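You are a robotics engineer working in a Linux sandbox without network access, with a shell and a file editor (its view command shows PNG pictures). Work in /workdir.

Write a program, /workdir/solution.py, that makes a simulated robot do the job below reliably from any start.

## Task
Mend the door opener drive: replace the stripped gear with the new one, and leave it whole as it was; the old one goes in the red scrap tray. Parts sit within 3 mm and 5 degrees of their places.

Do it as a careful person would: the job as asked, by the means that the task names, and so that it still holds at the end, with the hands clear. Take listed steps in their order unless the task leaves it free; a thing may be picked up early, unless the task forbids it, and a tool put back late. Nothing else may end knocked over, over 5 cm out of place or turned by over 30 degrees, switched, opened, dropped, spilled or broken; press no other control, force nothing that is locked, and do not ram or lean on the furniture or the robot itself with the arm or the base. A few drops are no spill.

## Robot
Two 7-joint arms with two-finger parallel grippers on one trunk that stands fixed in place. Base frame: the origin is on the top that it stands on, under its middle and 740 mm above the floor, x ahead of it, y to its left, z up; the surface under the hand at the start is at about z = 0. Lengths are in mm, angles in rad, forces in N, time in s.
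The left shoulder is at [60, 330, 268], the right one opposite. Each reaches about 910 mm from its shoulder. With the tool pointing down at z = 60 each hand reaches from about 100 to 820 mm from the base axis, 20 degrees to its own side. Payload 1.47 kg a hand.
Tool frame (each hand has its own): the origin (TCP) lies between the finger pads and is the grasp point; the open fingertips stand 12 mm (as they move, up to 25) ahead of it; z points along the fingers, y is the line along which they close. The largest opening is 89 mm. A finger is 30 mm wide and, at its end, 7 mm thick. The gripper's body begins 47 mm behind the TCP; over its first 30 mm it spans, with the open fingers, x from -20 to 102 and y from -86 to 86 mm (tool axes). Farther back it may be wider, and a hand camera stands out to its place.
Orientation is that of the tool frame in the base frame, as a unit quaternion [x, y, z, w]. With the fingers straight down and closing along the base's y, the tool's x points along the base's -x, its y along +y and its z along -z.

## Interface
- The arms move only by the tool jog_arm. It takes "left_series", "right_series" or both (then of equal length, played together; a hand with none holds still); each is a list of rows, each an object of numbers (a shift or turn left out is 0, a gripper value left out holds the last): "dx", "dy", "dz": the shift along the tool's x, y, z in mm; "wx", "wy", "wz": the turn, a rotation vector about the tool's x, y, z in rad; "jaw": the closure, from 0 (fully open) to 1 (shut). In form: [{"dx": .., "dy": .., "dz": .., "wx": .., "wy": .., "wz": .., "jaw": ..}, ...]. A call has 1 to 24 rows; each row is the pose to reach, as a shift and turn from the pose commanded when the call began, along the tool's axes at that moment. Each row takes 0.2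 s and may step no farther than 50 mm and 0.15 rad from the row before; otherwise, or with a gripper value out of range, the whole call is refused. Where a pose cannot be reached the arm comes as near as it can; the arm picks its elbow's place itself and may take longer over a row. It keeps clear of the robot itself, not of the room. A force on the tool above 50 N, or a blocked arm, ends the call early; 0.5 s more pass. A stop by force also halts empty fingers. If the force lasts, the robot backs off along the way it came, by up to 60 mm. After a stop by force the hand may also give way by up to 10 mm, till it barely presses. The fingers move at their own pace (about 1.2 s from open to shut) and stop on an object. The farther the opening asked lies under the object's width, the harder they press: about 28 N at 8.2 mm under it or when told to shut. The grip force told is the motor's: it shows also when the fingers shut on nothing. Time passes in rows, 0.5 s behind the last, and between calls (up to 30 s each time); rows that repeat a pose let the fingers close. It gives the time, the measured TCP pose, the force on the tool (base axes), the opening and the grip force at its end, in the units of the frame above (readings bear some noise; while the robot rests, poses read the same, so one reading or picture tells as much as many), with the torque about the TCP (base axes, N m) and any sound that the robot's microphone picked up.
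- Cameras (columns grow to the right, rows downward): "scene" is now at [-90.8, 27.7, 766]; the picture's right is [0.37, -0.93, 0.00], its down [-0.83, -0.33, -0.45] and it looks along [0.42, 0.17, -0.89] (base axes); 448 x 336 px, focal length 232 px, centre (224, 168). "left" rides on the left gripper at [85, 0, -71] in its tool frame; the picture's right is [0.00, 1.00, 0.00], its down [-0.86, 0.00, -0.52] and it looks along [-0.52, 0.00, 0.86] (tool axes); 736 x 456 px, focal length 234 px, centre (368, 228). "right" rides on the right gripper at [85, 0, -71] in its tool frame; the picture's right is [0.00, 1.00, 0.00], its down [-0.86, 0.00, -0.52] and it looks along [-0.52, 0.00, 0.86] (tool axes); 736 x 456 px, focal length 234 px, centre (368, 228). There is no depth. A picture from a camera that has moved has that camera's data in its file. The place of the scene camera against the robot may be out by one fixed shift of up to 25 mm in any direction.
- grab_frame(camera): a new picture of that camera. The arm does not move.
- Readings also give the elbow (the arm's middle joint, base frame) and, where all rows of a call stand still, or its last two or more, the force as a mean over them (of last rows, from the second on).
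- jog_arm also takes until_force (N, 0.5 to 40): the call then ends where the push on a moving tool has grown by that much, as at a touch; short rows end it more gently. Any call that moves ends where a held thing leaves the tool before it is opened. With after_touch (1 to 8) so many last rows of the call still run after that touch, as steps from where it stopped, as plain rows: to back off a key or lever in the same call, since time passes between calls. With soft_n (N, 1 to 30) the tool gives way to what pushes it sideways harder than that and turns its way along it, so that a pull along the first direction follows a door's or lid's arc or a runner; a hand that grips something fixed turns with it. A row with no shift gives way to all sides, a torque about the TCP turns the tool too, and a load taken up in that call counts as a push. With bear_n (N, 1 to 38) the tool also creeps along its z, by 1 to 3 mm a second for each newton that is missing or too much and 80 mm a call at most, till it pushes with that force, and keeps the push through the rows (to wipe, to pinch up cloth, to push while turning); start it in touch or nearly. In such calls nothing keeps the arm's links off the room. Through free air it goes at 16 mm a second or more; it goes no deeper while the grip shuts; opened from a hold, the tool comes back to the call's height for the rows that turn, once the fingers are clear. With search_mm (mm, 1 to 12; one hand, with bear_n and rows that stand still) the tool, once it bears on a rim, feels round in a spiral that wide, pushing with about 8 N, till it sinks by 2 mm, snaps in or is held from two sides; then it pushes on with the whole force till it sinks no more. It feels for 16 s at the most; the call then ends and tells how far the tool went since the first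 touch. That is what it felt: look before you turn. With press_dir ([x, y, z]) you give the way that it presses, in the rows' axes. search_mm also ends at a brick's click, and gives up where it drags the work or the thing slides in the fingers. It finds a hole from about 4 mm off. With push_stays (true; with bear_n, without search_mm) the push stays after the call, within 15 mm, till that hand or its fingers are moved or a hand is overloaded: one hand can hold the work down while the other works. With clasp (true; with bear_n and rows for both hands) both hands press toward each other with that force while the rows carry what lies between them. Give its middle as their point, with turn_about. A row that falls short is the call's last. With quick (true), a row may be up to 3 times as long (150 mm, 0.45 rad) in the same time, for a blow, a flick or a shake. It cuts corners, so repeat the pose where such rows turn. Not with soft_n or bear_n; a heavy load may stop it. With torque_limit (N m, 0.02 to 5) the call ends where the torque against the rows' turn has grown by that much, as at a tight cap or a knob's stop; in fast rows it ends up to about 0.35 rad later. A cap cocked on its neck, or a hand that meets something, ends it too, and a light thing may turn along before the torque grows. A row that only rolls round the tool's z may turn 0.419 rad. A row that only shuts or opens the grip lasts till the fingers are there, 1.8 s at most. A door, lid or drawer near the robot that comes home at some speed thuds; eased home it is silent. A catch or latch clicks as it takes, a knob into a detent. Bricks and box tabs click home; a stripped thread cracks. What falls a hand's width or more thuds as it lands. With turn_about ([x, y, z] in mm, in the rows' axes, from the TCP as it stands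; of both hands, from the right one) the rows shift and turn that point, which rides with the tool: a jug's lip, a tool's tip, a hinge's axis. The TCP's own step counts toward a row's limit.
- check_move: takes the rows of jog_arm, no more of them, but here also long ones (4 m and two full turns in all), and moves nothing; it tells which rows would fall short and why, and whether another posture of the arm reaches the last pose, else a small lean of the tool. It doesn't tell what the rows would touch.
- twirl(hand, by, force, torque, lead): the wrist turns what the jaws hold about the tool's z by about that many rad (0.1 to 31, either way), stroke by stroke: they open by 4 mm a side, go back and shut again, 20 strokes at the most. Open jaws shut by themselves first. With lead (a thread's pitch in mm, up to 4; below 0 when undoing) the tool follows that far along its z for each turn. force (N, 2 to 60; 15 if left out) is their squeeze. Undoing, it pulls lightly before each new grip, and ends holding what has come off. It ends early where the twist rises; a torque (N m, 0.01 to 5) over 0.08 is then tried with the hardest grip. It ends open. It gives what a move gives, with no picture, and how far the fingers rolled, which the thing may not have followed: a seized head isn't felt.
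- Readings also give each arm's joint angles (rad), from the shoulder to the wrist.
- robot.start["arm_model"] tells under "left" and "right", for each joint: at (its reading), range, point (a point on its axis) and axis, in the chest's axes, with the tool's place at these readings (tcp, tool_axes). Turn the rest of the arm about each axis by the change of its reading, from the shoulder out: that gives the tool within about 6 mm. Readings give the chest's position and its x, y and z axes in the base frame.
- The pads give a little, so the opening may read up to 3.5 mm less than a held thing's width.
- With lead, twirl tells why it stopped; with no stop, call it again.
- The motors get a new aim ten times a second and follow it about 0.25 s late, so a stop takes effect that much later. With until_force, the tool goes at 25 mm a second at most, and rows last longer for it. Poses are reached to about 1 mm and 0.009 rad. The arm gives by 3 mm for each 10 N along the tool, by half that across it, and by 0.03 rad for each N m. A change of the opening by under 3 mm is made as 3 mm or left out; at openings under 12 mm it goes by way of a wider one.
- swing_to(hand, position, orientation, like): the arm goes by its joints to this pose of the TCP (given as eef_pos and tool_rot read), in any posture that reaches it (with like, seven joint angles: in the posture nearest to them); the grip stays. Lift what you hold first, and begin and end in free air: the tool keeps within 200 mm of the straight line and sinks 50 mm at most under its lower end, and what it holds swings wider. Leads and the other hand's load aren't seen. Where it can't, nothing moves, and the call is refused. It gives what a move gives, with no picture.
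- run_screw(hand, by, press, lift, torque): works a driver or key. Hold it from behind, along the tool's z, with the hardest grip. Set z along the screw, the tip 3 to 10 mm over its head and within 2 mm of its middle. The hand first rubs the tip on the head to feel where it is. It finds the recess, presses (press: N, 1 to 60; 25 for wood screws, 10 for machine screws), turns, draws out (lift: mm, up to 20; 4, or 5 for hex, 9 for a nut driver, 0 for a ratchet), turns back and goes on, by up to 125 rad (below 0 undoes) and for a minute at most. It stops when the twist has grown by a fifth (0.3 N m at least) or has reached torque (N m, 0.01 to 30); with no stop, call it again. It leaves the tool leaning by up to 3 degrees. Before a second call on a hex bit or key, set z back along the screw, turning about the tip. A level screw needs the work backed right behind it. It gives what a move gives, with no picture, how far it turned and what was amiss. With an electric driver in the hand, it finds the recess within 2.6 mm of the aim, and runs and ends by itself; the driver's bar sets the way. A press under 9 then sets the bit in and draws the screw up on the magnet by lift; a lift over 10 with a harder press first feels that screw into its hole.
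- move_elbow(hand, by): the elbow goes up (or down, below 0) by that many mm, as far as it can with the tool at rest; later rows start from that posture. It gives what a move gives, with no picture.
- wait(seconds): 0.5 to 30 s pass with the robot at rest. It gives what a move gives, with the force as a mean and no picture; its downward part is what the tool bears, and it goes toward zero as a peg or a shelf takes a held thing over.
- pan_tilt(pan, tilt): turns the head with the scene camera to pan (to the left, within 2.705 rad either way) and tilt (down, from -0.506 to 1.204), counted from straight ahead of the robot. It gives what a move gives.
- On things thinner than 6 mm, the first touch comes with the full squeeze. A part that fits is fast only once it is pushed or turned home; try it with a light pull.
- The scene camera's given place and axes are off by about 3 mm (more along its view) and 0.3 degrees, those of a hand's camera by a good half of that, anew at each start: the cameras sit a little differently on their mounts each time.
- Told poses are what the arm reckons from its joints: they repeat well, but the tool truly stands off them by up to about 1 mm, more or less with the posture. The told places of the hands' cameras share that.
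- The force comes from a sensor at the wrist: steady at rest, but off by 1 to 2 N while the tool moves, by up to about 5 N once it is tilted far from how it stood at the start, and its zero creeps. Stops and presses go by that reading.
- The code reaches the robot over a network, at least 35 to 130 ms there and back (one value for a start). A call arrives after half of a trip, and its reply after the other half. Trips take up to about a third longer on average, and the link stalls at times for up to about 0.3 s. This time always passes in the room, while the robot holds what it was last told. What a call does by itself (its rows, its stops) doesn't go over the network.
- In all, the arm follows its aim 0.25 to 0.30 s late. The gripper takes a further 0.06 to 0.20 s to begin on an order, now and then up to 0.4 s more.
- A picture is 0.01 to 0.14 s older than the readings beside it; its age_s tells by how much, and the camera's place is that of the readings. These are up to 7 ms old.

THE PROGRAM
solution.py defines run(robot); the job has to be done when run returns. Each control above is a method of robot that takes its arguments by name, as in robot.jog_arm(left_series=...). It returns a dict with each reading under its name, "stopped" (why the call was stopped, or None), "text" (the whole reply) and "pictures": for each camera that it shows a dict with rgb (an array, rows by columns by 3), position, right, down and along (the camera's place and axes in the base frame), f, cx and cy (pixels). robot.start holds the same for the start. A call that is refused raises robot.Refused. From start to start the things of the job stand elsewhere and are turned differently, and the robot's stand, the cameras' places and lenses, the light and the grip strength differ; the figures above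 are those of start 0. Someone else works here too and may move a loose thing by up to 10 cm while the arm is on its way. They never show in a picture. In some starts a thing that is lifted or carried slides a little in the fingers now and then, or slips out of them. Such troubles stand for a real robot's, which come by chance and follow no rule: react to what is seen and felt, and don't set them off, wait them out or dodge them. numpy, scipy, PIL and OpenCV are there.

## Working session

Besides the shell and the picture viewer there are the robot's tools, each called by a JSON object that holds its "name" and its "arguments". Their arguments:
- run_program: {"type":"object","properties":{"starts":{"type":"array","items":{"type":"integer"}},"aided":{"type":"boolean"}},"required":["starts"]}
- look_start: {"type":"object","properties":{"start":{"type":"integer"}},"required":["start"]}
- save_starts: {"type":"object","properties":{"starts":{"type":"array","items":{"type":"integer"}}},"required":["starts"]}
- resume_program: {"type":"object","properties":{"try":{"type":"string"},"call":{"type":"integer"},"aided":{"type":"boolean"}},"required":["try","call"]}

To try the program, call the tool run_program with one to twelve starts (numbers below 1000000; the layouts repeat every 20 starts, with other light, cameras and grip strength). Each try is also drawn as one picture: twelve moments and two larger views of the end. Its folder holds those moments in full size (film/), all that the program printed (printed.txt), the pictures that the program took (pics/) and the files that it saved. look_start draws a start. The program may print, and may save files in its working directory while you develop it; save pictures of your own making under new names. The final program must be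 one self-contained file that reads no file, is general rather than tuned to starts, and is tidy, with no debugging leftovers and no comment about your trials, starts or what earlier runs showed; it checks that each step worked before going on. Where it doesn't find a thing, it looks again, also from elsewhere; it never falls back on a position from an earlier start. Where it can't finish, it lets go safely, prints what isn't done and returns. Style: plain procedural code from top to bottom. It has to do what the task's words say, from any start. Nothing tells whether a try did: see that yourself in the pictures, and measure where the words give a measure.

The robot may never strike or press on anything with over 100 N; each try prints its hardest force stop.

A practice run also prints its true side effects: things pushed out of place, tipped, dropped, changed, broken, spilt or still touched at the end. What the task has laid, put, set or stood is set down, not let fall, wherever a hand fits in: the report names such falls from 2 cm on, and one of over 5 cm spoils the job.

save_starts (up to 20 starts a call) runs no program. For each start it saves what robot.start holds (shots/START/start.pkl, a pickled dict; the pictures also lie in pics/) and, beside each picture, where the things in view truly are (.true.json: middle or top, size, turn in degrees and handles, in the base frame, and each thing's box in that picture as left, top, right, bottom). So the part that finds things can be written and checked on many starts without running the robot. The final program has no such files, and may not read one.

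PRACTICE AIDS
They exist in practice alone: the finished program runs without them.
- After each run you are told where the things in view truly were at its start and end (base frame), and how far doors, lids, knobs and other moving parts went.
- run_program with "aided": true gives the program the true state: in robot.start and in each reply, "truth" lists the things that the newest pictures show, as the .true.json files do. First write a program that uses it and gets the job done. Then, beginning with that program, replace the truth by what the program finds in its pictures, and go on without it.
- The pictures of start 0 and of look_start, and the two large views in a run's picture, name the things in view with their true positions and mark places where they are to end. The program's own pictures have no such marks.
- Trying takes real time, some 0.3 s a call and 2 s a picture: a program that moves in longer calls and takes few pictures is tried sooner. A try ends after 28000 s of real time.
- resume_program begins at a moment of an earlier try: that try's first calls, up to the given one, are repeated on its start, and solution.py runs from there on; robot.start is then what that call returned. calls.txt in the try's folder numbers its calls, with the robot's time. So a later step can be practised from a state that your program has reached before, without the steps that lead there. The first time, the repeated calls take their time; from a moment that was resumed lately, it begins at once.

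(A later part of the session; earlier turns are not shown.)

View /workdir/tmp/m.png

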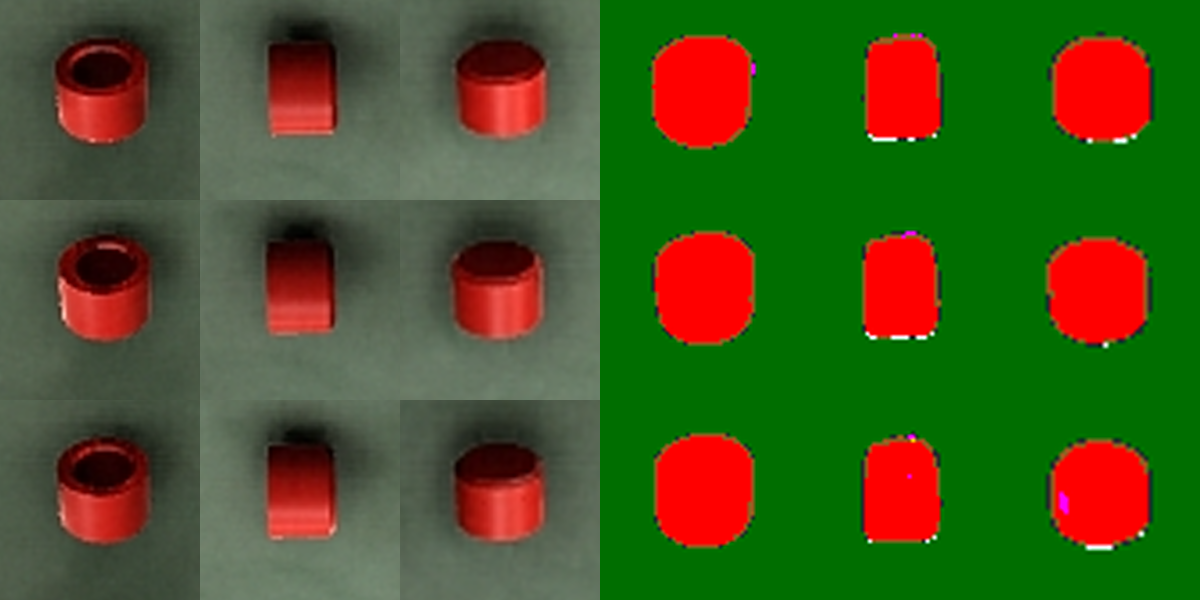

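```bash
cd /workdir && cat mode.txt && wc -l src/*.py && cat build.sh
```

```text
drop:cap:mat:sidetray drop:pinion:mat:sidetray drop:collar:mat:sidetray only:cap:pinion:bridge:collar
  105 src/a_head.py
  139 src/b_see.py
  235 src/c_move.py
  128 src/d_map.py
  174 src/e_find.py
  443 src/f_job.py
  163 src/z_dev.py
 1387 total
#!/bin/bash
cd /workdir; cat src/[a-y]_*.py > main.py
if [ "$1" = final ]; then cp main.py solution.py; else cat main.py src/z_dev.py > solution.py; fi
python3 -c "import solution" && python3 -m pyflakes main.py 2>/dev/null; wc -l main.py
```

```bash
cd /workdir && cat src/a_head.py src/b_see.py
```

```text
"""Replace the stripped gear of the door opener drive.

Cap, pinion, bridge and collar come off the shaft and wait on the mat, the stripped
gear goes into the scrap tray, and the stack is built up again on the new gear.

Lengths are in mm, forces in N, angles in degrees.
A thing's place is (x, y, z, yaw, tilt): where its foot would be if it were stood upright
about its middle. A hand's pose is (x, y, z, yaw, pitch) of the TCP.
"""
from functools import lru_cache
from types import SimpleNamespace

import cv2
import numpy as np
from scipy.optimize import minimize
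from scipy.spatial.transform import Rotation


class Unfinished(Exception):
    """The job can't be taken any further."""


class Setback(Exception):
    """A step did not go as planned, and has to be begun again."""


# ---------------------------------------------------------------- the things

def cylinder(radius, bottom, top):
    turns = np.linspace(0, 2 * np.pi, 32, endpoint=False)
    return np.array([[radius * np.cos(a), radius * np.sin(a), z] for a in turns for z in (bottom, top)])


def box(x0, x1, y0, y1, z0, z1, spacing=1000):
    """A box's corners or, with a spacing, a lattice of points that fills it."""
    ticks = [np.linspace(a, b, 2 + int(abs(b - a) / spacing)) for a, b in ((x0, x1), (y0, y1), (z0, z1))]
    return np.stack(np.meshgrid(*ticks), -1).reshape(-1, 3)


def thing(colour, shape, bulk=None, **more):
    points = np.vstack(shape)
    return SimpleNamespace(colour=colour, shape=shape, bulk=bulk or shape, half=np.ptp(points[:, :2], axis=0) / 2,
                           height=points[:, 2].max(), **more)


# shape: convex pieces that show in the thing's colour; bulk: those that the hand must keep off;
# seat: height of its foot on the shaft; face: height over its foot of the face round its bore;
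# width, grip: the jaws' opening on it and the fingertips' height over its foot.
GEAR = [cylinder(34, 0, 12.3), cylinder(13, 0, 30)]
BRIDGE = [box(-68, 68, -15, 15, 0, 10, 16), box(22, 43, -8, 8, 0, 20), box(-43, -22, -8, 8, 0, 20)]
TRAY = [np.vstack([cylinder(10, 0, 25) + [x, y, 0] for x in (-70, 70) for y in (-50, 50)])]
WALLS = [box(-80, 80, -60, 60, 0, 4), box(-80, -77, -60, 60, 0, 25), box(77, 80, -60, 60, 0, 25),
         box(-80, 80, -60, -57, 0, 25), box(-80, 80, 57, 60, 0, 25)]
PLATE, MOTOR = box(-86, 194, -63, 97, 0, 4), box(88, 165, 12, 85, 0, 62)
FITTINGS = [box(95, 172, -36, -4, 0, 35), box(-48, 90, 34, 56, 0, 42), box(-62, -42, -10, 10, 0, 78),
            box(42, 62, -10, 10, 0, 78), cylinder(14, 0, 22), cylinder(6, 0, 98.6)]
THINGS = {
    'cap': thing('red', [cylinder(10.5, 0, 15)], seat=89, face=15, width=21, grip=1.5),
    'pinion': thing('blue', [cylinder(14.3, 0, 14)], seat=75, face=14, width=29.5, grip=1.5),
    'bridge': thing('black', BRIDGE, seat=65, face=10, width=30, grip=1.5),
    'collar': thing('bronze', [cylinder(11.5, 0, 12)], seat=52, face=12, width=23, grip=1.5),
    'stripped gear': thing('brown', GEAR, seat=22, face=30, width=26, grip=17),
    'new gear': thing('white', GEAR, seat=22, face=30, width=26, grip=17),
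    'tray': thing('red', TRAY),
    'drive': thing('not mat', [PLATE, MOTOR], [PLATE, MOTOR, *FITTINGS]),
}
STACK = ['cap', 'pinion', 'bridge', 'collar']
CLICKING = ['cap', 'bridge']
SHAFT_TOP = 98.6
FLOOR = 4          # thickness of the drive's plate and of the tray's bottom


def is_round(name):
    return np.ptp(THINGS[name].half) <= 1


def wrap(angle, period=360):
    return (angle + period / 2) % period - period / 2


def turn(yaw, tilt=0):
    (cy, ct), (sy, st) = np.cos(np.radians([yaw, tilt])), np.sin(np.radians([yaw, tilt]))
    return np.array([[cy * ct, -sy, cy * st], [sy * ct, cy, sy * st], [-st, 0, ct]])


def placed(name, place, pieces=None):
    """The pieces of a thing at a place."""
    axes, middle = turn(*place[3:]), np.array([0, 0, THINGS[name].height / 2])
    return [(piece - middle) @ axes.T + middle + place[:3] for piece in pieces or THINGS[name].shape]


def lowest(name, place):
    return np.vstack(placed(name, place))[:, 2].min()


def beyond(name, place, points):
    """How far these points lie outside the footprint of a thing; below 0 inside it."""
    local = (np.asarray(points)[..., :2] - place[:2]) @ turn(place[3])[:2, :2]
    corners = THINGS[name].shape[0][:, :2]
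    return np.maximum(corners.min(0) - local, local - corners.max(0)).max(-1)


def distance(one, other):
    """Measured on the level."""
    return np.linalg.norm(np.asarray(one)[..., :2] - np.asarray(other)[..., :2], axis=-1)


# ---------------------------------------------------------------- pictures

def project(view, points):
    """Pixel columns and rows of points in the base frame."""
    offset = np.asarray(points, float) - view.position
    depth = np.maximum(offset @ view.along, 1.0)
    return np.stack([view.cx - 0.5 + view.f * (offset @ view.right) / depth,
                     view.cy - 0.5 + view.f * (offset @ view.down) / depth], -1)


def on_level(view, pixels, z):
    """Where the rays through these pixels meet the level z."""
    slope = (np.asarray(pixels, float) + 0.5 - [view.cx, view.cy]) / view.f
    rays = view.along + slope[..., :1] * view.right + slope[..., 1:] * view.down
    return view.position + rays * (z - view.position[2]) / np.minimum(rays[..., 2:], -1e-3)


def colour_masks(rgb):
    """Sort the pixels by their colour against the mat's, which takes out the light's cast."""
    logs = np.log(cv2.GaussianBlur(rgb.astype(np.float32), (0, 0), 0.7) + 6)
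    green = np.clip(logs[..., 1] - (logs[..., 0] + logs[..., 2]) / 2, -0.02, 0.26)
    _, greener = cv2.threshold(((green + 0.02) * 900).astype(np.uint8), 0, 1, cv2.THRESH_OTSU)
    r, g, b = np.moveaxis(logs - np.median(logs[greener > 0], axis=0), -1, 0)
    red, blue, light = r - g, b - g, (r + g + b) / 3
    pale, warm = (red + blue) / 2, red - blue
    mat = (pale < 0.085) & (pale > -0.12) & (abs(warm) < 0.2) & (light > -2.0) & (light < 0.6)
    grey = ~mat & (abs(warm) < 0.25) & (pale < 0.45)
    glaring_red = (red > 0.45) & (blue > -0.02) & (light > -0.3)
    glaring_blue = (warm < -0.28) & (light > -0.2)
    glaring_bronze = (red > 0.1) & (red < 0.33) & (blue < 0.04) & (warm > 0.12) & (light > 0.25)
    return {'mat': mat, 'not mat': ~mat,
            'red': (red > 0.7) & (blue > -0.22) | glaring_red,
            'blue': (blue > 0.5) & (warm < -0.45) | glaring_blue,
            'bronze': (blue < -0.2) & (warm > 0.45) & (red > 0.03) & (red < 1.3) | glaring_bronze,
            'brown': (warm > 0.25) & (red > 0.2) & (red < 0.75) & (blue < 0.1),
            'white': grey & (light > -0.3),
            'black': grey & (light < 0.1)}


def own_hand(view, width):
    """Mask of the pixels that the fingers and the gripper's body hide."""
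    rows, columns = view.rgb.shape[:2]
    mask = np.zeros((rows, columns), np.uint8)
    mask[int(view.cy + 0.71 * view.f):] = 1
    inner, top = (0.0042 + 8e-6 * width) * width, 0.055 + 1e-5 * width ** 2
    wedge = np.array([[inner - 0.02, top], [inner + 0.1, top], [inner + 0.27, 0.39], [inner + 0.48, 0.54],
                      [inner + 0.78, 0.72], [inner + 0.04, 0.72], [0.85 * inner, 0.3]])
    for side in (-1, 1):
        cv2.fillPoly(mask, [np.int32(wedge * [side, 1] * view.f + [view.cx, view.cy])], 1)
    return mask > 0


def read_picture(picture, width):
    view = SimpleNamespace(**picture)
    for key in ('position', 'right', 'down', 'along'):
        setattr(view, key, np.array(picture[key], float))
    view.hidden = own_hand(view, width)
    view.masks = colour_masks(view.rgb)
    return view


def window_on(view, name, place):
    """The part of a picture round a thing: +1 where it shows the thing's colour, -1 where not, 0 where hidden."""
    pixels = project(view, np.vstack(placed(name, place)))
    extent = np.ptp(pixels, axis=0).max()
    limit = np.array(view.hidden.shape[::-1])
    low = np.clip(pixels.min(0) - 8 - 0.25 * extent, 0, limit - 8).astype(int)
    high = np.clip(pixels.max(0) + 8 + 0.25 * extent, low + 8, limit).astype(int)
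    cut = np.s_[low[1]:high[1], low[0]:high[0]]
    found = view.masks[THINGS[name].colour][cut].astype(np.uint8)
    contours, nesting = cv2.findContours(found, cv2.RETR_CCOMP, cv2.CHAIN_APPROX_SIMPLE)
    holes = [c for i, c in enumerate(contours) if nesting[0, i, 3] >= 0 and cv2.contourArea(c) < 0.3 * extent ** 2]
    cv2.drawContours(found, holes, -1, 1, cv2.FILLED)
    zoom = int(np.clip(400 // (high - low).max(), 1, 4))
    gain = cv2.resize(np.where(view.hidden[cut], 0, 2.0 * found - 1).astype(np.float32), None, fx=zoom, fy=zoom)
    return SimpleNamespace(view=view, corner=low, zoom=zoom, extent=extent, gain=gain)


def silhouette(window, pieces):
    mask = np.zeros(window.gain.shape, np.uint8)
    for piece in pieces:
        pixels = (project(window.view, piece) - window.corner + 0.5) * window.zoom - 0.5
        cv2.fillConvexPoly(mask, cv2.convexHull(np.int32(np.clip(pixels, -9000, 9000) * 16)), 1, cv2.LINE_8, 4)
    return mask


def agreement(window, pieces):
    """From 0 to 1: how well the colour fills the silhouette and keeps within it."""
    inside = silhouette(window, pieces)
    near = cv2.distanceTransform(1 - inside, cv2.DIST_L2, 3) < window.zoom * (2 + 0.12 * window.extent)
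    inside = inside > 0
    hit, missed = (window.gain[inside] > 0).sum(), (window.gain[inside] < 0).sum()
    spilt = (window.gain[near & ~inside] > 0).sum()
    whole = cv2.contourArea(cv2.convexHull(np.float32(project(window.view, np.vstack(pieces))))) * window.zoom ** 2
    return hit / max(hit + missed + spilt, 0.75 * whole, 1)


def match(views, name, place, free):
    """Shift the free numbers of a place till the silhouettes cover the colour best. Gives place and agreement."""
    place = np.array(place, float)
    windows = [window_on(view, name, place) for view in views]
    angle = max(1.0, 57 / THINGS[name].half[0])
    steps = np.array([1, 1, 1, angle, angle])[free]

    def uncovered(values):
        place[free] = values * steps
        pieces = placed(name, place)
        return -sum(float(w.gain[silhouette(w, pieces) > 0].sum()) / w.zoom ** 2 for w in windows)

    values = place[free] / steps
    for size in (4.0, 1.0):
        simplex = values + np.vstack([np.zeros(len(free)), size * np.eye(len(free))])
        values = minimize(uncovered, values, method='Nelder-Mead',
                          options={'initial_simplex': simplex, 'xatol': 0.1, 'fatol': 1e9}).x
    place[free] = values * steps
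    return place, np.mean([agreement(window, placed(name, place)) for window in windows])


def on_the_level(name):
    """Which numbers of a place can be told from one picture."""
    return [0, 1] if is_round(name) else [0, 1, 3]


def candidates(view, name, z):
    """All places with their foot on the level z where the thing may stand, the likeliest first."""
    item = THINGS[name]
    mask = (view.masks[item.colour] & ~view.hidden).astype(np.uint8)
    found = []
    for contour in cv2.findContours(mask, cv2.RETR_EXTERNAL, cv2.CHAIN_APPROX_NONE)[0]:
        if len(contour) < 12:
            continue
        ground = on_level(view, contour[:, 0], z + item.shape[0][:, 2].mean())[:, :2].astype(np.float32)
        centre, sides, angle = cv2.minAreaRect(ground)
        if item.half[0] < max(sides) < 3.2 * item.half[0] + item.height and min(sides) > 0.8 * item.half[1]:
            yaw = angle + (90 if sides[1] > sides[0] else 0)
            found.append(match([view], name, [*centre, z, yaw, 0], on_the_level(name)))
    return sorted(found, key=lambda entry: -entry[1])
```

```bash
cd /workdir && cat src/c_move.py src/d_map.py
```

```text
# ---------------------------------------------------------------- the arms

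TIP = 25            # the fingertips stand this far ahead of the TCP
OPEN = 89           # the jaws' largest opening
TRAVEL = 152        # at this height of the TCP, hand and load clear the drive
REACH = (225, 660)  # of the wrist from the arm's foot
ELBOW = (400, 520)  # its least and its usual height
REST = {'left': ([330, 520, 320], [-0.2, -0.6, -0.3, 2.3, -0.15, 1.45, 1.15]),
        'right': ([270, -480, 350], [-0.1, -0.75, -0.3, 2.25, -0.2, 1.55, -1.9])}


def tool_axes(yaw, pitch=0):
    """The tool pointing down. The jaws close on the level; a pitch raises the camera's side."""
    return turn(yaw, pitch + 180)


def note(job, reply):
    job.last = reply
    job.sounds += str(reply.get('heard') or '')
    return reply


def reading(job, key):
    return np.array(job.last[f'{job.hand}_{key}'], float)


def aimed(job):
    """The commanded pose of the working hand."""
    return job.aim[job.hand].copy()


def take_measured_pose(job):
    """Count from where the tool really is. A slight lean is left for the next rows to take out."""
    axes = job.axes[job.hand] = Rotation.from_quat(reading(job, 'tool_rot')).as_matrix()
    yaw = aimed(job)[3] + wrap(np.degrees(np.arctan2(-axes[0, 1], axes[1, 1])) - aimed(job)[3])
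    pitch = np.degrees(np.arctan2(axes[2, 0], -axes[2, 2]))
    job.aim[job.hand] = np.array([*reading(job, 'eef_pos'), yaw, 5 * round(pitch / 5)])


def look(job):
    picture = job.robot.grab_frame(camera=job.hand)['pictures'][job.hand]
    return read_picture(picture, float(reading(job, 'grip_width')))


def rows_to(job, poses):
    """Rows from the commanded pose through these poses."""
    start, axes = aimed(job), job.axes[job.hand]
    lean = Rotation.from_matrix(tool_axes(*start[3:]).T @ axes).as_rotvec()
    rows = []
    for index, pose in enumerate(poses):
        left = max(0.0, 1 - 0.03 * (index + 1) / max(np.linalg.norm(lean), 1e-6))
        spin = Rotation.from_matrix(axes.T @ tool_axes(*pose[3:])) * Rotation.from_rotvec(lean * left)
        values = map(float, [*axes.T @ (pose[:3] - start[:3]), *spin.as_rotvec()])
        rows.append(dict(zip(('dx', 'dy', 'dz', 'wx', 'wy', 'wz'), values)))
    return rows


def play(job, poses, width=None, **options):
    """One jog through these poses. Tells whether it ended at a touch that was asked for."""
    start, end, rows = aimed(job), np.array(poses[-1], float), rows_to(job, poses)
    if width is not None:
        rows = [dict(row, jaw=float(np.clip(1 - width / 89.3, 0, 1))) for row in rows]
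    reply = note(job, job.robot.jog_arm(**{f'{job.hand}_series': rows}, **options))
    touched = 'as was asked' in (reply['stopped'] or '')
    fault = None if touched else reply['stopped']
    if 'out of reach' in reply['text']:
        fault = 'out of reach'
    if touched:
        direction = (end - start)[:3] / max(np.linalg.norm((end - start)[:3]), 1e-6)
        end[:3] = start[:3] + direction * (direction @ (reading(job, 'eef_pos') - start[:3]))
    spin = Rotation.from_rotvec([rows[-1][key] for key in ('wx', 'wy', 'wz')])
    job.aim[job.hand], job.axes[job.hand] = end, job.axes[job.hand] @ spin.as_matrix()
    if fault or 'bear_n' in options:
        take_measured_pose(job)
    if job.held and reading(job, 'grip_width') < job.hold.width - 6:
        name = job.held
        job.places[name], job.held = held_place(job), None
        raise Setback(f'the {name} slipped out of the fingers')
    if fault and 'bear_n' not in options:
        raise Setback(f'the {job.hand} arm did not get where it was sent: {fault}')
    return touched


def held_place(job, pose=None):
    """Where the held part is, or would be with the hand at a given pose."""
    if pose is None:
        pose = np.array([*reading(job, 'eef_pos'), *aimed(job)[3:]])
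    foot = pose[:3] + tool_axes(*pose[3:]) @ job.offset - [0, 0, THINGS[job.held].height / 2]
    return np.array([*foot, pose[3] + job.hold.twist, pose[4] - job.hold.slant])


def way(job, start, goal, count):
    """Poses along a straight line that is bent only to keep off the arm's own foot."""
    base = job.bases[job.hand]
    poses = np.linspace(start, goal, count + 1)
    radius = distance(poses, base)[:, None]
    least = min(REACH[0], radius[0, 0], radius[-1, 0])
    poses[:, :2] = base + (poses[:, :2] - base) * np.maximum(1, least / radius)
    return poses


def changed(pose, xy=None, z=None, yaw=None, pitch=None):
    """A copy of a pose or a place, with some of its numbers replaced."""
    pose = np.array(pose, float)
    if xy is not None:
        pose[:2] = xy[:2]
    for index, value in ((2, z), (3, yaw), (4, pitch)):
        if value is not None:
            pose[index] = value
    return pose


def move_to(job, goal, width=None, step=30.0, **options):
    """Go to a pose, no farther than a step in a row. Tells whether it touched."""
    count = int(np.linalg.norm((goal - aimed(job))[3:]) / 6.5) + 1
    while np.linalg.norm(np.diff(way(job, aimed(job), goal, count)[:, :3], axis=0), axis=1).max() > step:
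        count += 1
    poses = way(job, aimed(job), goal, count)
    for first in range(1, count + 1, 24):
        if play(job, poses[first:first + 24], width, **options):
            return True
    return False


def move(job, xy=None, z=None, **options):
    return move_to(job, changed(aimed(job), xy, z), **options)


def jaws(job, width):
    """Open the jaws to this width, or shut them with 0. Gives the opening reached."""
    play(job, [aimed(job)], width)
    return float(reading(job, 'grip_width'))


def settle(job):
    """In free air, take out what the tool stands off its commanded pose."""
    goal = aimed(job)
    for _ in range(2):
        askew = Rotation.from_quat(reading(job, 'tool_rot')).inv() * Rotation.from_matrix(tool_axes(*goal[3:]))
        if np.linalg.norm(reading(job, 'eef_pos') - goal[:3]) < 1.1 and askew.magnitude() < 0.012:
            return
        take_measured_pose(job)
        move_to(job, goal)


def lower(job, z, slow=0.0, force=3.0):
    """Feel the way down to z, slowly over the last stretch. Tells whether something was touched."""
    if aimed(job)[2] > z + slow + 1 and move(job, z=z + slow, step=4.0, until_force=force):
        return True
    return slow > 0 and move(job, z=z, step=1.8, until_force=force)


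def rise(job, z=TRAVEL):
    if aimed(job)[2] < z - 3:
        move(job, z=z, step=8.0 if job.held else 20.0)


def legs(job, pose):
    """The corners of the way to the travelling height over a pose. The hand turns only while it points down."""
    up, over = (changed(end, z=max(end[2], TRAVEL)) for end in (aimed(job), pose))
    corners = []
    if up[4]:
        corners.append(changed(usual_pose(job, job.hand, up, up[2]), yaw=up[3]))
    if up[4] or over[4]:
        corners.append(changed(usual_pose(job, job.hand, over, over[2]), yaw=over[3]))
    if over[4] or not up[4]:
        corners.append(over)
    return corners


def travel(job, pose, width=None):
    """Go over the things to the travelling height above a pose. An elbow that has sunk on the way is raised."""
    rise(job)
    for corner in legs(job, pose):
        move_to(job, corner, width, step=22.0 if job.held else 35.0)
    if reading(job, 'elbow')[2] < ELBOW[0]:
        note(job, job.robot.move_elbow(hand=job.hand, by=float(ELBOW[1] - reading(job, 'elbow')[2])))
    if pose[2] <= TRAVEL:
        settle(job)


def can_travel(job, pose):
    """Whether the working arm could travel to this pose and go down to it."""
    corners = legs(job, pose)
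    poses = [changed(aimed(job), z=max(aimed(job)[2], TRAVEL))]
    for corner in corners:
        poses.extend(way(job, poses[-1], corner, 18 // len(corners))[1:])
    poses.extend(np.linspace(poses[-1], pose, 6)[1:])
    return 'every row is in reach' in job.robot.check_move(**{f'{job.hand}_series': rows_to(job, poses)})['text']


def stretch(job, hand, pose):
    """How far the wrist would stand outside its reach; below 0 within it."""
    radius = distance(pose[:3] - 200 * tool_axes(*pose[3:])[:, 2], job.bases[hand])
    return max(REACH[0] - radius, radius - REACH[1])


def yaw_range(job, hand, xy):
    """The yaws that the wrist takes with ease with the tool at xy."""
    x, y = xy[:2] - job.bases[hand]
    azimuth = np.degrees(np.arctan2(y, x))
    return azimuth - 295, azimuth - 40


def usual_pose(job, hand, xy, z=TRAVEL):
    """Pointing down at xy, or as near to it as the arm comes."""
    base = job.bases[hand]
    xy = base + (xy[:2] - base) * np.clip(distance(xy, base), *REACH) / distance(xy, base)
    return np.array([*xy, z, np.clip(-90, *yaw_range(job, hand, xy)), 0])


def hand_for(job, xy):
    """The left hand, unless this point lies too far from it."""
    return 'right' if distance(xy, job.bases['left']) > REACH[1] + 25 and xy[1] < 0 else 'left'


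def use_hand(job, hand):
    """Change hands; the other one goes to rest."""
    if hand != job.hand:
        travel(job, np.array([*REST[job.hand][0], -90, 0]))
        job.hand = hand


def take_posture(job):
    """Bring the working arm to rest, in the posture that leaves its wrist free to turn."""
    take_measured_pose(job)
    rise(job)
    at = aimed(job)
    move(job, [min(at[0], 340), at[1]], max(at[2], 350))
    position, joints = REST[job.hand]
    orientation = Rotation.from_matrix(tool_axes(-90)).as_quat().tolist()
    note(job, job.robot.swing_to(hand=job.hand, position=position, orientation=orientation, like=joints))
    take_measured_pose(job)


# ---------------------------------------------------------------- what lies where

CELL = 2.5
GRID = np.stack(np.meshgrid(np.arange(0, 760, CELL), np.arange(-650, 950, CELL), indexing='ij'), -1)
LEVELS = np.r_[-1000, 0:40:2, 40:120:8, 120:300:30]
STATIONS = np.array([(330, 500), (330, 280), (310, 60), (280, -160)])
MORE_STATIONS = np.array([(380, -60), (400, 170), (400, 400), (250, 620)])


def cells(points):
    """The map's rows and columns of these points."""
    index = np.round((np.asarray(points)[..., :2] - GRID[0, 0]) / CELL).astype(int)
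    return np.clip(index[..., 0], 0, GRID.shape[0] - 1), np.clip(index[..., 1], 0, GRID.shape[1] - 1)


def mat_in(view):
    """Map of the cells where this picture shows bare mat."""
    pixels = np.float32(project(view, np.dstack([GRID, np.zeros(GRID.shape[:2])])))
    bare = (view.masks['mat'] & ~view.hidden).astype(np.uint8)
    return cv2.remap(cv2.medianBlur(bare, 5), pixels[..., 0], pixels[..., 1], cv2.INTER_NEAREST) > 0


def stands_free(job, name, place):
    """From 0 to 1: how well the map shows this thing's footprint with bare mat around it."""
    outside, mat = beyond(name, place, GRID[::2, ::2]), job.mat[::2, ::2]
    return (1 - mat[outside < -8].mean()) * mat[(outside > 8) & (outside < 25)].mean()


def find_drive(job, views):
    """The drive is the plate on the mat that carries the red cap."""
    caps = [place for view in views for place, fit in candidates(view, 'cap', THINGS['cap'].seat)
            if fit > 0.6 and 100 < place[0] < 600 and -400 < place[1] < 700]
    places = [np.array([*cap[:2], 0, yaw, 0]) for cap in caps for yaw in range(-270, 90, 6)]
    scores = [stands_free(job, 'drive', place) for place in places]
    return places[np.argmax(scores)] if max(scores, default=0) > 0.55 else None


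def find_on_mat(job, views, name):
    found = [(fit, place) for view in views for place, fit in candidates(view, name, 0)
             if fit > 0.72 and 80 < place[0] < 700 and -560 < place[1] < 860 and stands_free(job, name, place) > 0.4]
    return max(found, key=lambda entry: entry[0])[1] if found else None


def survey(job):
    """Map the mat from above, and find the drive, the tray and the new gear."""
    views = []
    for stations in (STATIONS, MORE_STATIONS):
        for station in stations:
            travel(job, usual_pose(job, 'left', station, 320))
            views.append(look(job))
        job.mat = np.any([mat_in(view) for view in views], axis=0)
        job.places = {'drive': find_drive(job, views), 'tray': find_on_mat(job, views, 'tray'),
                      'new gear': find_on_mat(job, views, 'new gear')}
        missing = [name for name, place in job.places.items() if place is None]
        if not missing:
            break
    else:
        raise Unfinished('not found: ' + ', '.join(missing))
    other = ~job.mat
    for name, place in job.places.items():
        other &= beyond(name, place, GRID) > 18
    other = cv2.morphologyEx(other.astype(np.uint8), cv2.MORPH_OPEN, np.ones((9, 9), np.uint8))
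    # Other things on the mat count as rising steeply from the side that faces the robot, as the leaflet does.
    depth = np.zeros(other.shape)
    for row in range(1, len(depth)):
        depth[row] = (depth[row - 1] + CELL) * other[row]
    depth *= np.cumsum(job.mat, axis=0) > 60
    job.others = other * np.clip(2.8 * cv2.dilate(depth, np.ones((1, 13), np.uint8)) + 20, 80, 280)


def seat_of(job, name):
    return changed(job.places['drive'], z=THINGS[name].seat)


def shaft_pose(job, z=TRAVEL):
    """The left hand over the shaft, its jaws closing across the bridge."""
    drive = job.places['drive']
    low, high = yaw_range(job, 'left', drive)
    yaw = low + (drive[3] - low) % 360
    return changed(drive, z=z, yaw=yaw if yaw <= high + 20 else yaw - 180)


def measure_drive(job):
    """From close by, take the shaft's place from the cap and the drive's yaw from its plate."""
    for height in (185, 165, TRAVEL, TRAVEL):
        travel(job, shaft_pose(job, height), 46)
        view = look(job)
        cap, cap_fit = match([view], 'cap', seat_of(job, 'cap'), [0, 1])
        plate, plate_fit = match([view], 'drive', job.places['drive'], [0, 1, 3])
        if cap_fit > 0.75 and plate_fit > 0.6:
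            job.places['drive'] = changed(plate, cap)
            if height == TRAVEL:
                job.places.update({name: seat_of(job, name) for name in job.on_shaft})
                return
    raise Unfinished('the cap on the shaft could not be made out')


def room_without(job, left_out):
    """For each of the LEVELS, a map of the distance to what stands higher than it; below 0 within that."""
    heights = job.others.copy()
    in_tray = beyond('tray', job.places['tray'], job.places[left_out]) < -8
    for name, place in job.places.items():
        if name == left_out:
            continue
        for piece in placed(name, place, WALLS if name == 'tray' and in_tray else THINGS[name].bulk):
            footprint = cv2.convexHull(np.int32(np.stack(cells(piece)[::-1], -1)))
            heights = np.maximum(heights, cv2.fillConvexPoly(np.zeros_like(heights), footprint, piece[:, 2].max()))
    free = np.uint8(heights <= LEVELS[:, None, None])
    to_things, to_free = (np.array([cv2.distanceTransform(level, cv2.DIST_L2, 3) for level in side])
                          for side in (free, 1 - free))
    return CELL * (to_things - np.minimum(to_free, 20))


@lru_cache
def hand_shape(width):
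    """Points that fill the hand with its jaws so far open, in tool axes."""
    inner = width / 2
    finger = np.vstack([box(-15, 15, inner, inner + 8, 5, TIP, 6), box(-17, 17, inner, inner + 22, -17, 5, 8)])
    return np.vstack([finger, finger * [1, -1, 1], box(-20, 20, -70, 70, -43, -17, 14),
                      box(-25, 115, -88, 88, -77, -45, 18), box(-50, 120, -60, 60, -230, -77, 30)])


def clearance(room, pose, shape):
    """The least gap on the level between a shape that rides with the tool and the things around."""
    points = shape @ tool_axes(*pose[3:]).T + pose[:3]
    return room[(np.searchsorted(LEVELS, points[:, 2], 'right') - 1, *cells(points))].min()
```

```bash
cd /workdir && cat src/e_find.py
```

```text
# ---------------------------------------------------------------- finding a part again

# The tilts at which a part comes to rest on the level, as far as its silhouette tells them apart.
RESTING = {'cap': (0, 90), 'pinion': (0, 90), 'collar': (0, 90), 'bridge': (0, 180),
           'stripped gear': (0, 144, 180), 'new gear': (0, 144, 180)}
LOOKALIKES = {'cap': 'tray', 'collar': 'stripped gear', 'new gear': 'drive'}


def hide(view, name, place):
    """Count a thing's pixels in a picture as hidden."""
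    seen, fit = match([view], name, place, on_the_level(name))
    if fit > 0.8 and distance(seen, place) < 15:
        place = seen
    whole = SimpleNamespace(view=view, corner=0, zoom=1, gain=view.hidden)
    view.hidden |= cv2.dilate(silhouette(whole, placed(name, place)), np.ones((5, 5), np.uint8)) > 0


def look_for(job, name):
    """A picture in which the big thing that has this part's colour counts as hidden."""
    view = look(job)
    if name in LOOKALIKES:
        hide(view, LOOKALIKES[name], job.places[LOOKALIKES[name]])
    return view


def look_again(job, name, allowed):
    """Check that a loose thing still lies at its place, and correct the place."""
    old = job.places[name]
    place, fit = match([look_for(job, name)], name, old, on_the_level(name))
    if fit < 0.45 or distance(place, old) > allowed:
        raise Setback(f'the {name} is no longer where it was')
    if fit > 0.7:
        job.places[name] = place


def views_around(job, name, near):
    """Pictures of a place from three sides, square to its yaw, from as low as the hand safely goes."""
    room, shape, views = room_without(job, name), hand_shape(OPEN), []
    high = yaw_range(job, job.hand, near)[1] + 10
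    yaws = high - (high - near[3]) % 90 - np.array([0, 90, 180])
    if abs(yaws[0] - aimed(job)[3]) >= abs(yaws[-1] - aimed(job)[3]):
        yaws = yaws[::-1]
    for yaw in yaws:
        over = changed(usual_pose(job, job.hand, near[:2] + 45 * tool_axes(yaw)[:2, 0]), yaw=yaw)
        poses = [changed(over, z=z) for z in (90, TRAVEL, 230, 310)]
        poses = [pose for pose in poses if clearance(room, pose, shape) > 15]
        if poses and can_travel(job, poses[0]):
            travel(job, poses[0], OPEN)
            lower(job, poses[0][2])
            views.append(look_for(job, name))
    return views


def sample(image, view, points):
    pixels = np.float32(project(view, points)).reshape(-1, 1, 2)
    return cv2.remap(np.float32(image), pixels, None, cv2.INTER_LINEAR).ravel()


def locate(views, name, near):
    """The point about there at which all pictures show a patch of the part's colour and size."""
    item = THINGS[name]
    points = box(-40, 40, -40, 40, 4, 104, 4) + [*near[:2], 0]
    score = -0.003 * distance(points, near)
    for view in views:
        size = view.f * item.half[1] / np.linalg.norm(view.position - near[:3])
        mask = np.float32(view.masks[item.colour] & ~view.hidden)
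        patches = cv2.GaussianBlur(mask, (0, 0), 0.8 * size) - cv2.GaussianBlur(mask, (0, 0), 2 * size)
        score += sample(patches, view, points)
    return points[np.argmax(score)]


def top_shows(views, place):
    """Whether the cap's closed end is where this place has it: the other end shows its dark bore."""
    vote = 0.0
    for view in views:
        seen, fit = match([view], 'cap', place, [0, 1])
        axis = turn(*place[3:])[:, 2]
        facing = axis @ (view.position - seen[:3]) / np.linalg.norm(view.position - seen[:3])
        level = 15.0 * (facing > 0)
        circles = placed('cap', seen, [cylinder(8.3, level, level), cylinder(2.0, level, level)])
        ring, bore = (np.median(sample(view.rgb[..., 0], view, circle)) for circle in circles)
        vote += (fit > 0.7) * facing * abs(facing) * np.clip(bore / max(ring, 1) - 0.88, -0.2, 0.2)
    return vote >= 0


def fitted(views, name, place, free):
    """Match a place in all pictures. Gives also its agreements with them, each forgiven a small shift, rising."""
    place = match(views, name, place, free)[0]
    alone = [match([view], name, place, [0, 1]) for view in views]
    return place, np.sort([fit - 0.01 * distance(seen, place) for seen, fit in alone])


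def doubt(job, name, tilt):
    """What speaks against a tilt. A gear's outline hardly tells which side is up, so failed grips count too."""
    if 'gear' not in name:
        return 0.01 * (tilt != 0)
    return 0.045 * (tilt != 0) + 0.08 * sum((tilt == 0) == (abs(failed) < 60) for failed in job.failed_tilts)


def place_in(job, views, name, near):
    """The place of a part that may lie in any way, and how well it agrees with the best two of these pictures."""
    middle = locate(views, name, near) - [0, 0, THINGS[name].height / 2]
    if name == 'bridge':
        middle = match(views, name, [*middle, near[3], 0], [0, 1, 3])[0][:3]
    off_drive = beyond('drive', job.places['drive'], middle)
    level = FLOOR * (min(off_drive, beyond('tray', job.places['tray'], middle)) < 0)
    found = []
    for tilt in RESTING[name]:
        round_ = is_round(name) and tilt % 180 == 0
        turns = [0] if round_ else np.arange(0, 360 if tilt % 90 else 180, 45)
        z = level - lowest(name, np.array([0, 0, 0, 0, tilt]))
        for yaw in np.add(near[3], turns):
            place, fits = fitted(views, name, [*middle[:2], z, yaw, tilt], [0, 1] if round_ else [0, 1, 3])
            found.append((fits.mean() - doubt(job, name, tilt), place, fits))
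            if off_drive < THINGS[name].half[0]:    # it may lie on top of something
                place, fits = fitted(views, name, [*middle, yaw, tilt], [0, 1, 2] if round_ else [0, 1, 2, 3, 4])
                found.append((fits.mean() - doubt(job, name, tilt) - (0.04 if round_ else 0.07), place, fits - 0.04))
    _, place, fits = max(found, key=lambda entry: entry[0])
    if name == 'cap' and not top_shows(views, place):
        place[4] += 180
    place[4] = wrap(place[4])
    return place, fits[-2:].mean()


def examine(job, name, place):
    """Find out how a part lies. A cap on its side gets a second round, so that its ends are seen."""
    use_hand(job, hand_for(job, place))
    fit = 0.0
    for _ in range(2):
        views = views_around(job, name, place)
        if views:
            place, fit = place_in(job, views, name, place)
        if name != 'cap' or place[4] % 180 == 0 or fit < 0.65:
            break
    return place, fit


def may_lie_at(job, name, place):
    """A loose thing lies on the mat, on the drive or in the tray, and not in a picture on the leaflet."""
    if any(beyond(other, job.places[other], place) < 10 for other in ('drive', 'tray')):
        return True
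    around = job.mat[::2, ::2][abs(beyond(name, place, GRID[::2, ::2]) - 15) < 8]
    return around.size > 0 and around.mean() > 0.3


def search(job, name):
    """Look for a loose thing, first about its last place, then all over the mat."""
    last, tried = job.places[name], []
    stations = sorted([*STATIONS, *MORE_STATIONS], key=lambda xy: distance(xy, last))
    for xy, z, about in [(last, TRAVEL + 50, 0), (last, 320, 180), *((xy, 320, 0) for xy in stations)]:
        if not job.held:
            use_hand(job, hand_for(job, xy))
        pose = usual_pose(job, job.hand, xy, z)
        pose[3] = max(pose[3] - about, yaw_range(job, job.hand, pose)[0])
        if not can_travel(job, pose):
            continue
        travel(job, pose, None if job.held else OPEN)
        view = look_for(job, name)
        job.mat |= mat_in(view)
        job.others[job.mat] = 0
        guesses = [(place, fit) for place, fit in candidates(view, name, 0) if fit > 0.35
                   and may_lie_at(job, name, place) and sum(distance(place, other) < 30 for other in tried) < 2]
        for place, fit in guesses[:2]:
            tried.append(place)
            place[3] = last[3] + (0 if is_round(name) else wrap(place[3] - last[3], 180))
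            if name != 'tray':
                place, fit = examine(job, name, place)
            if fit > 0.65:
                job.places[name] = place
                job.others[beyond(name, place, GRID) < 8 + THINGS[name].height / 2] = 0
                return
    raise Unfinished(f'the {name} could not be found')
```

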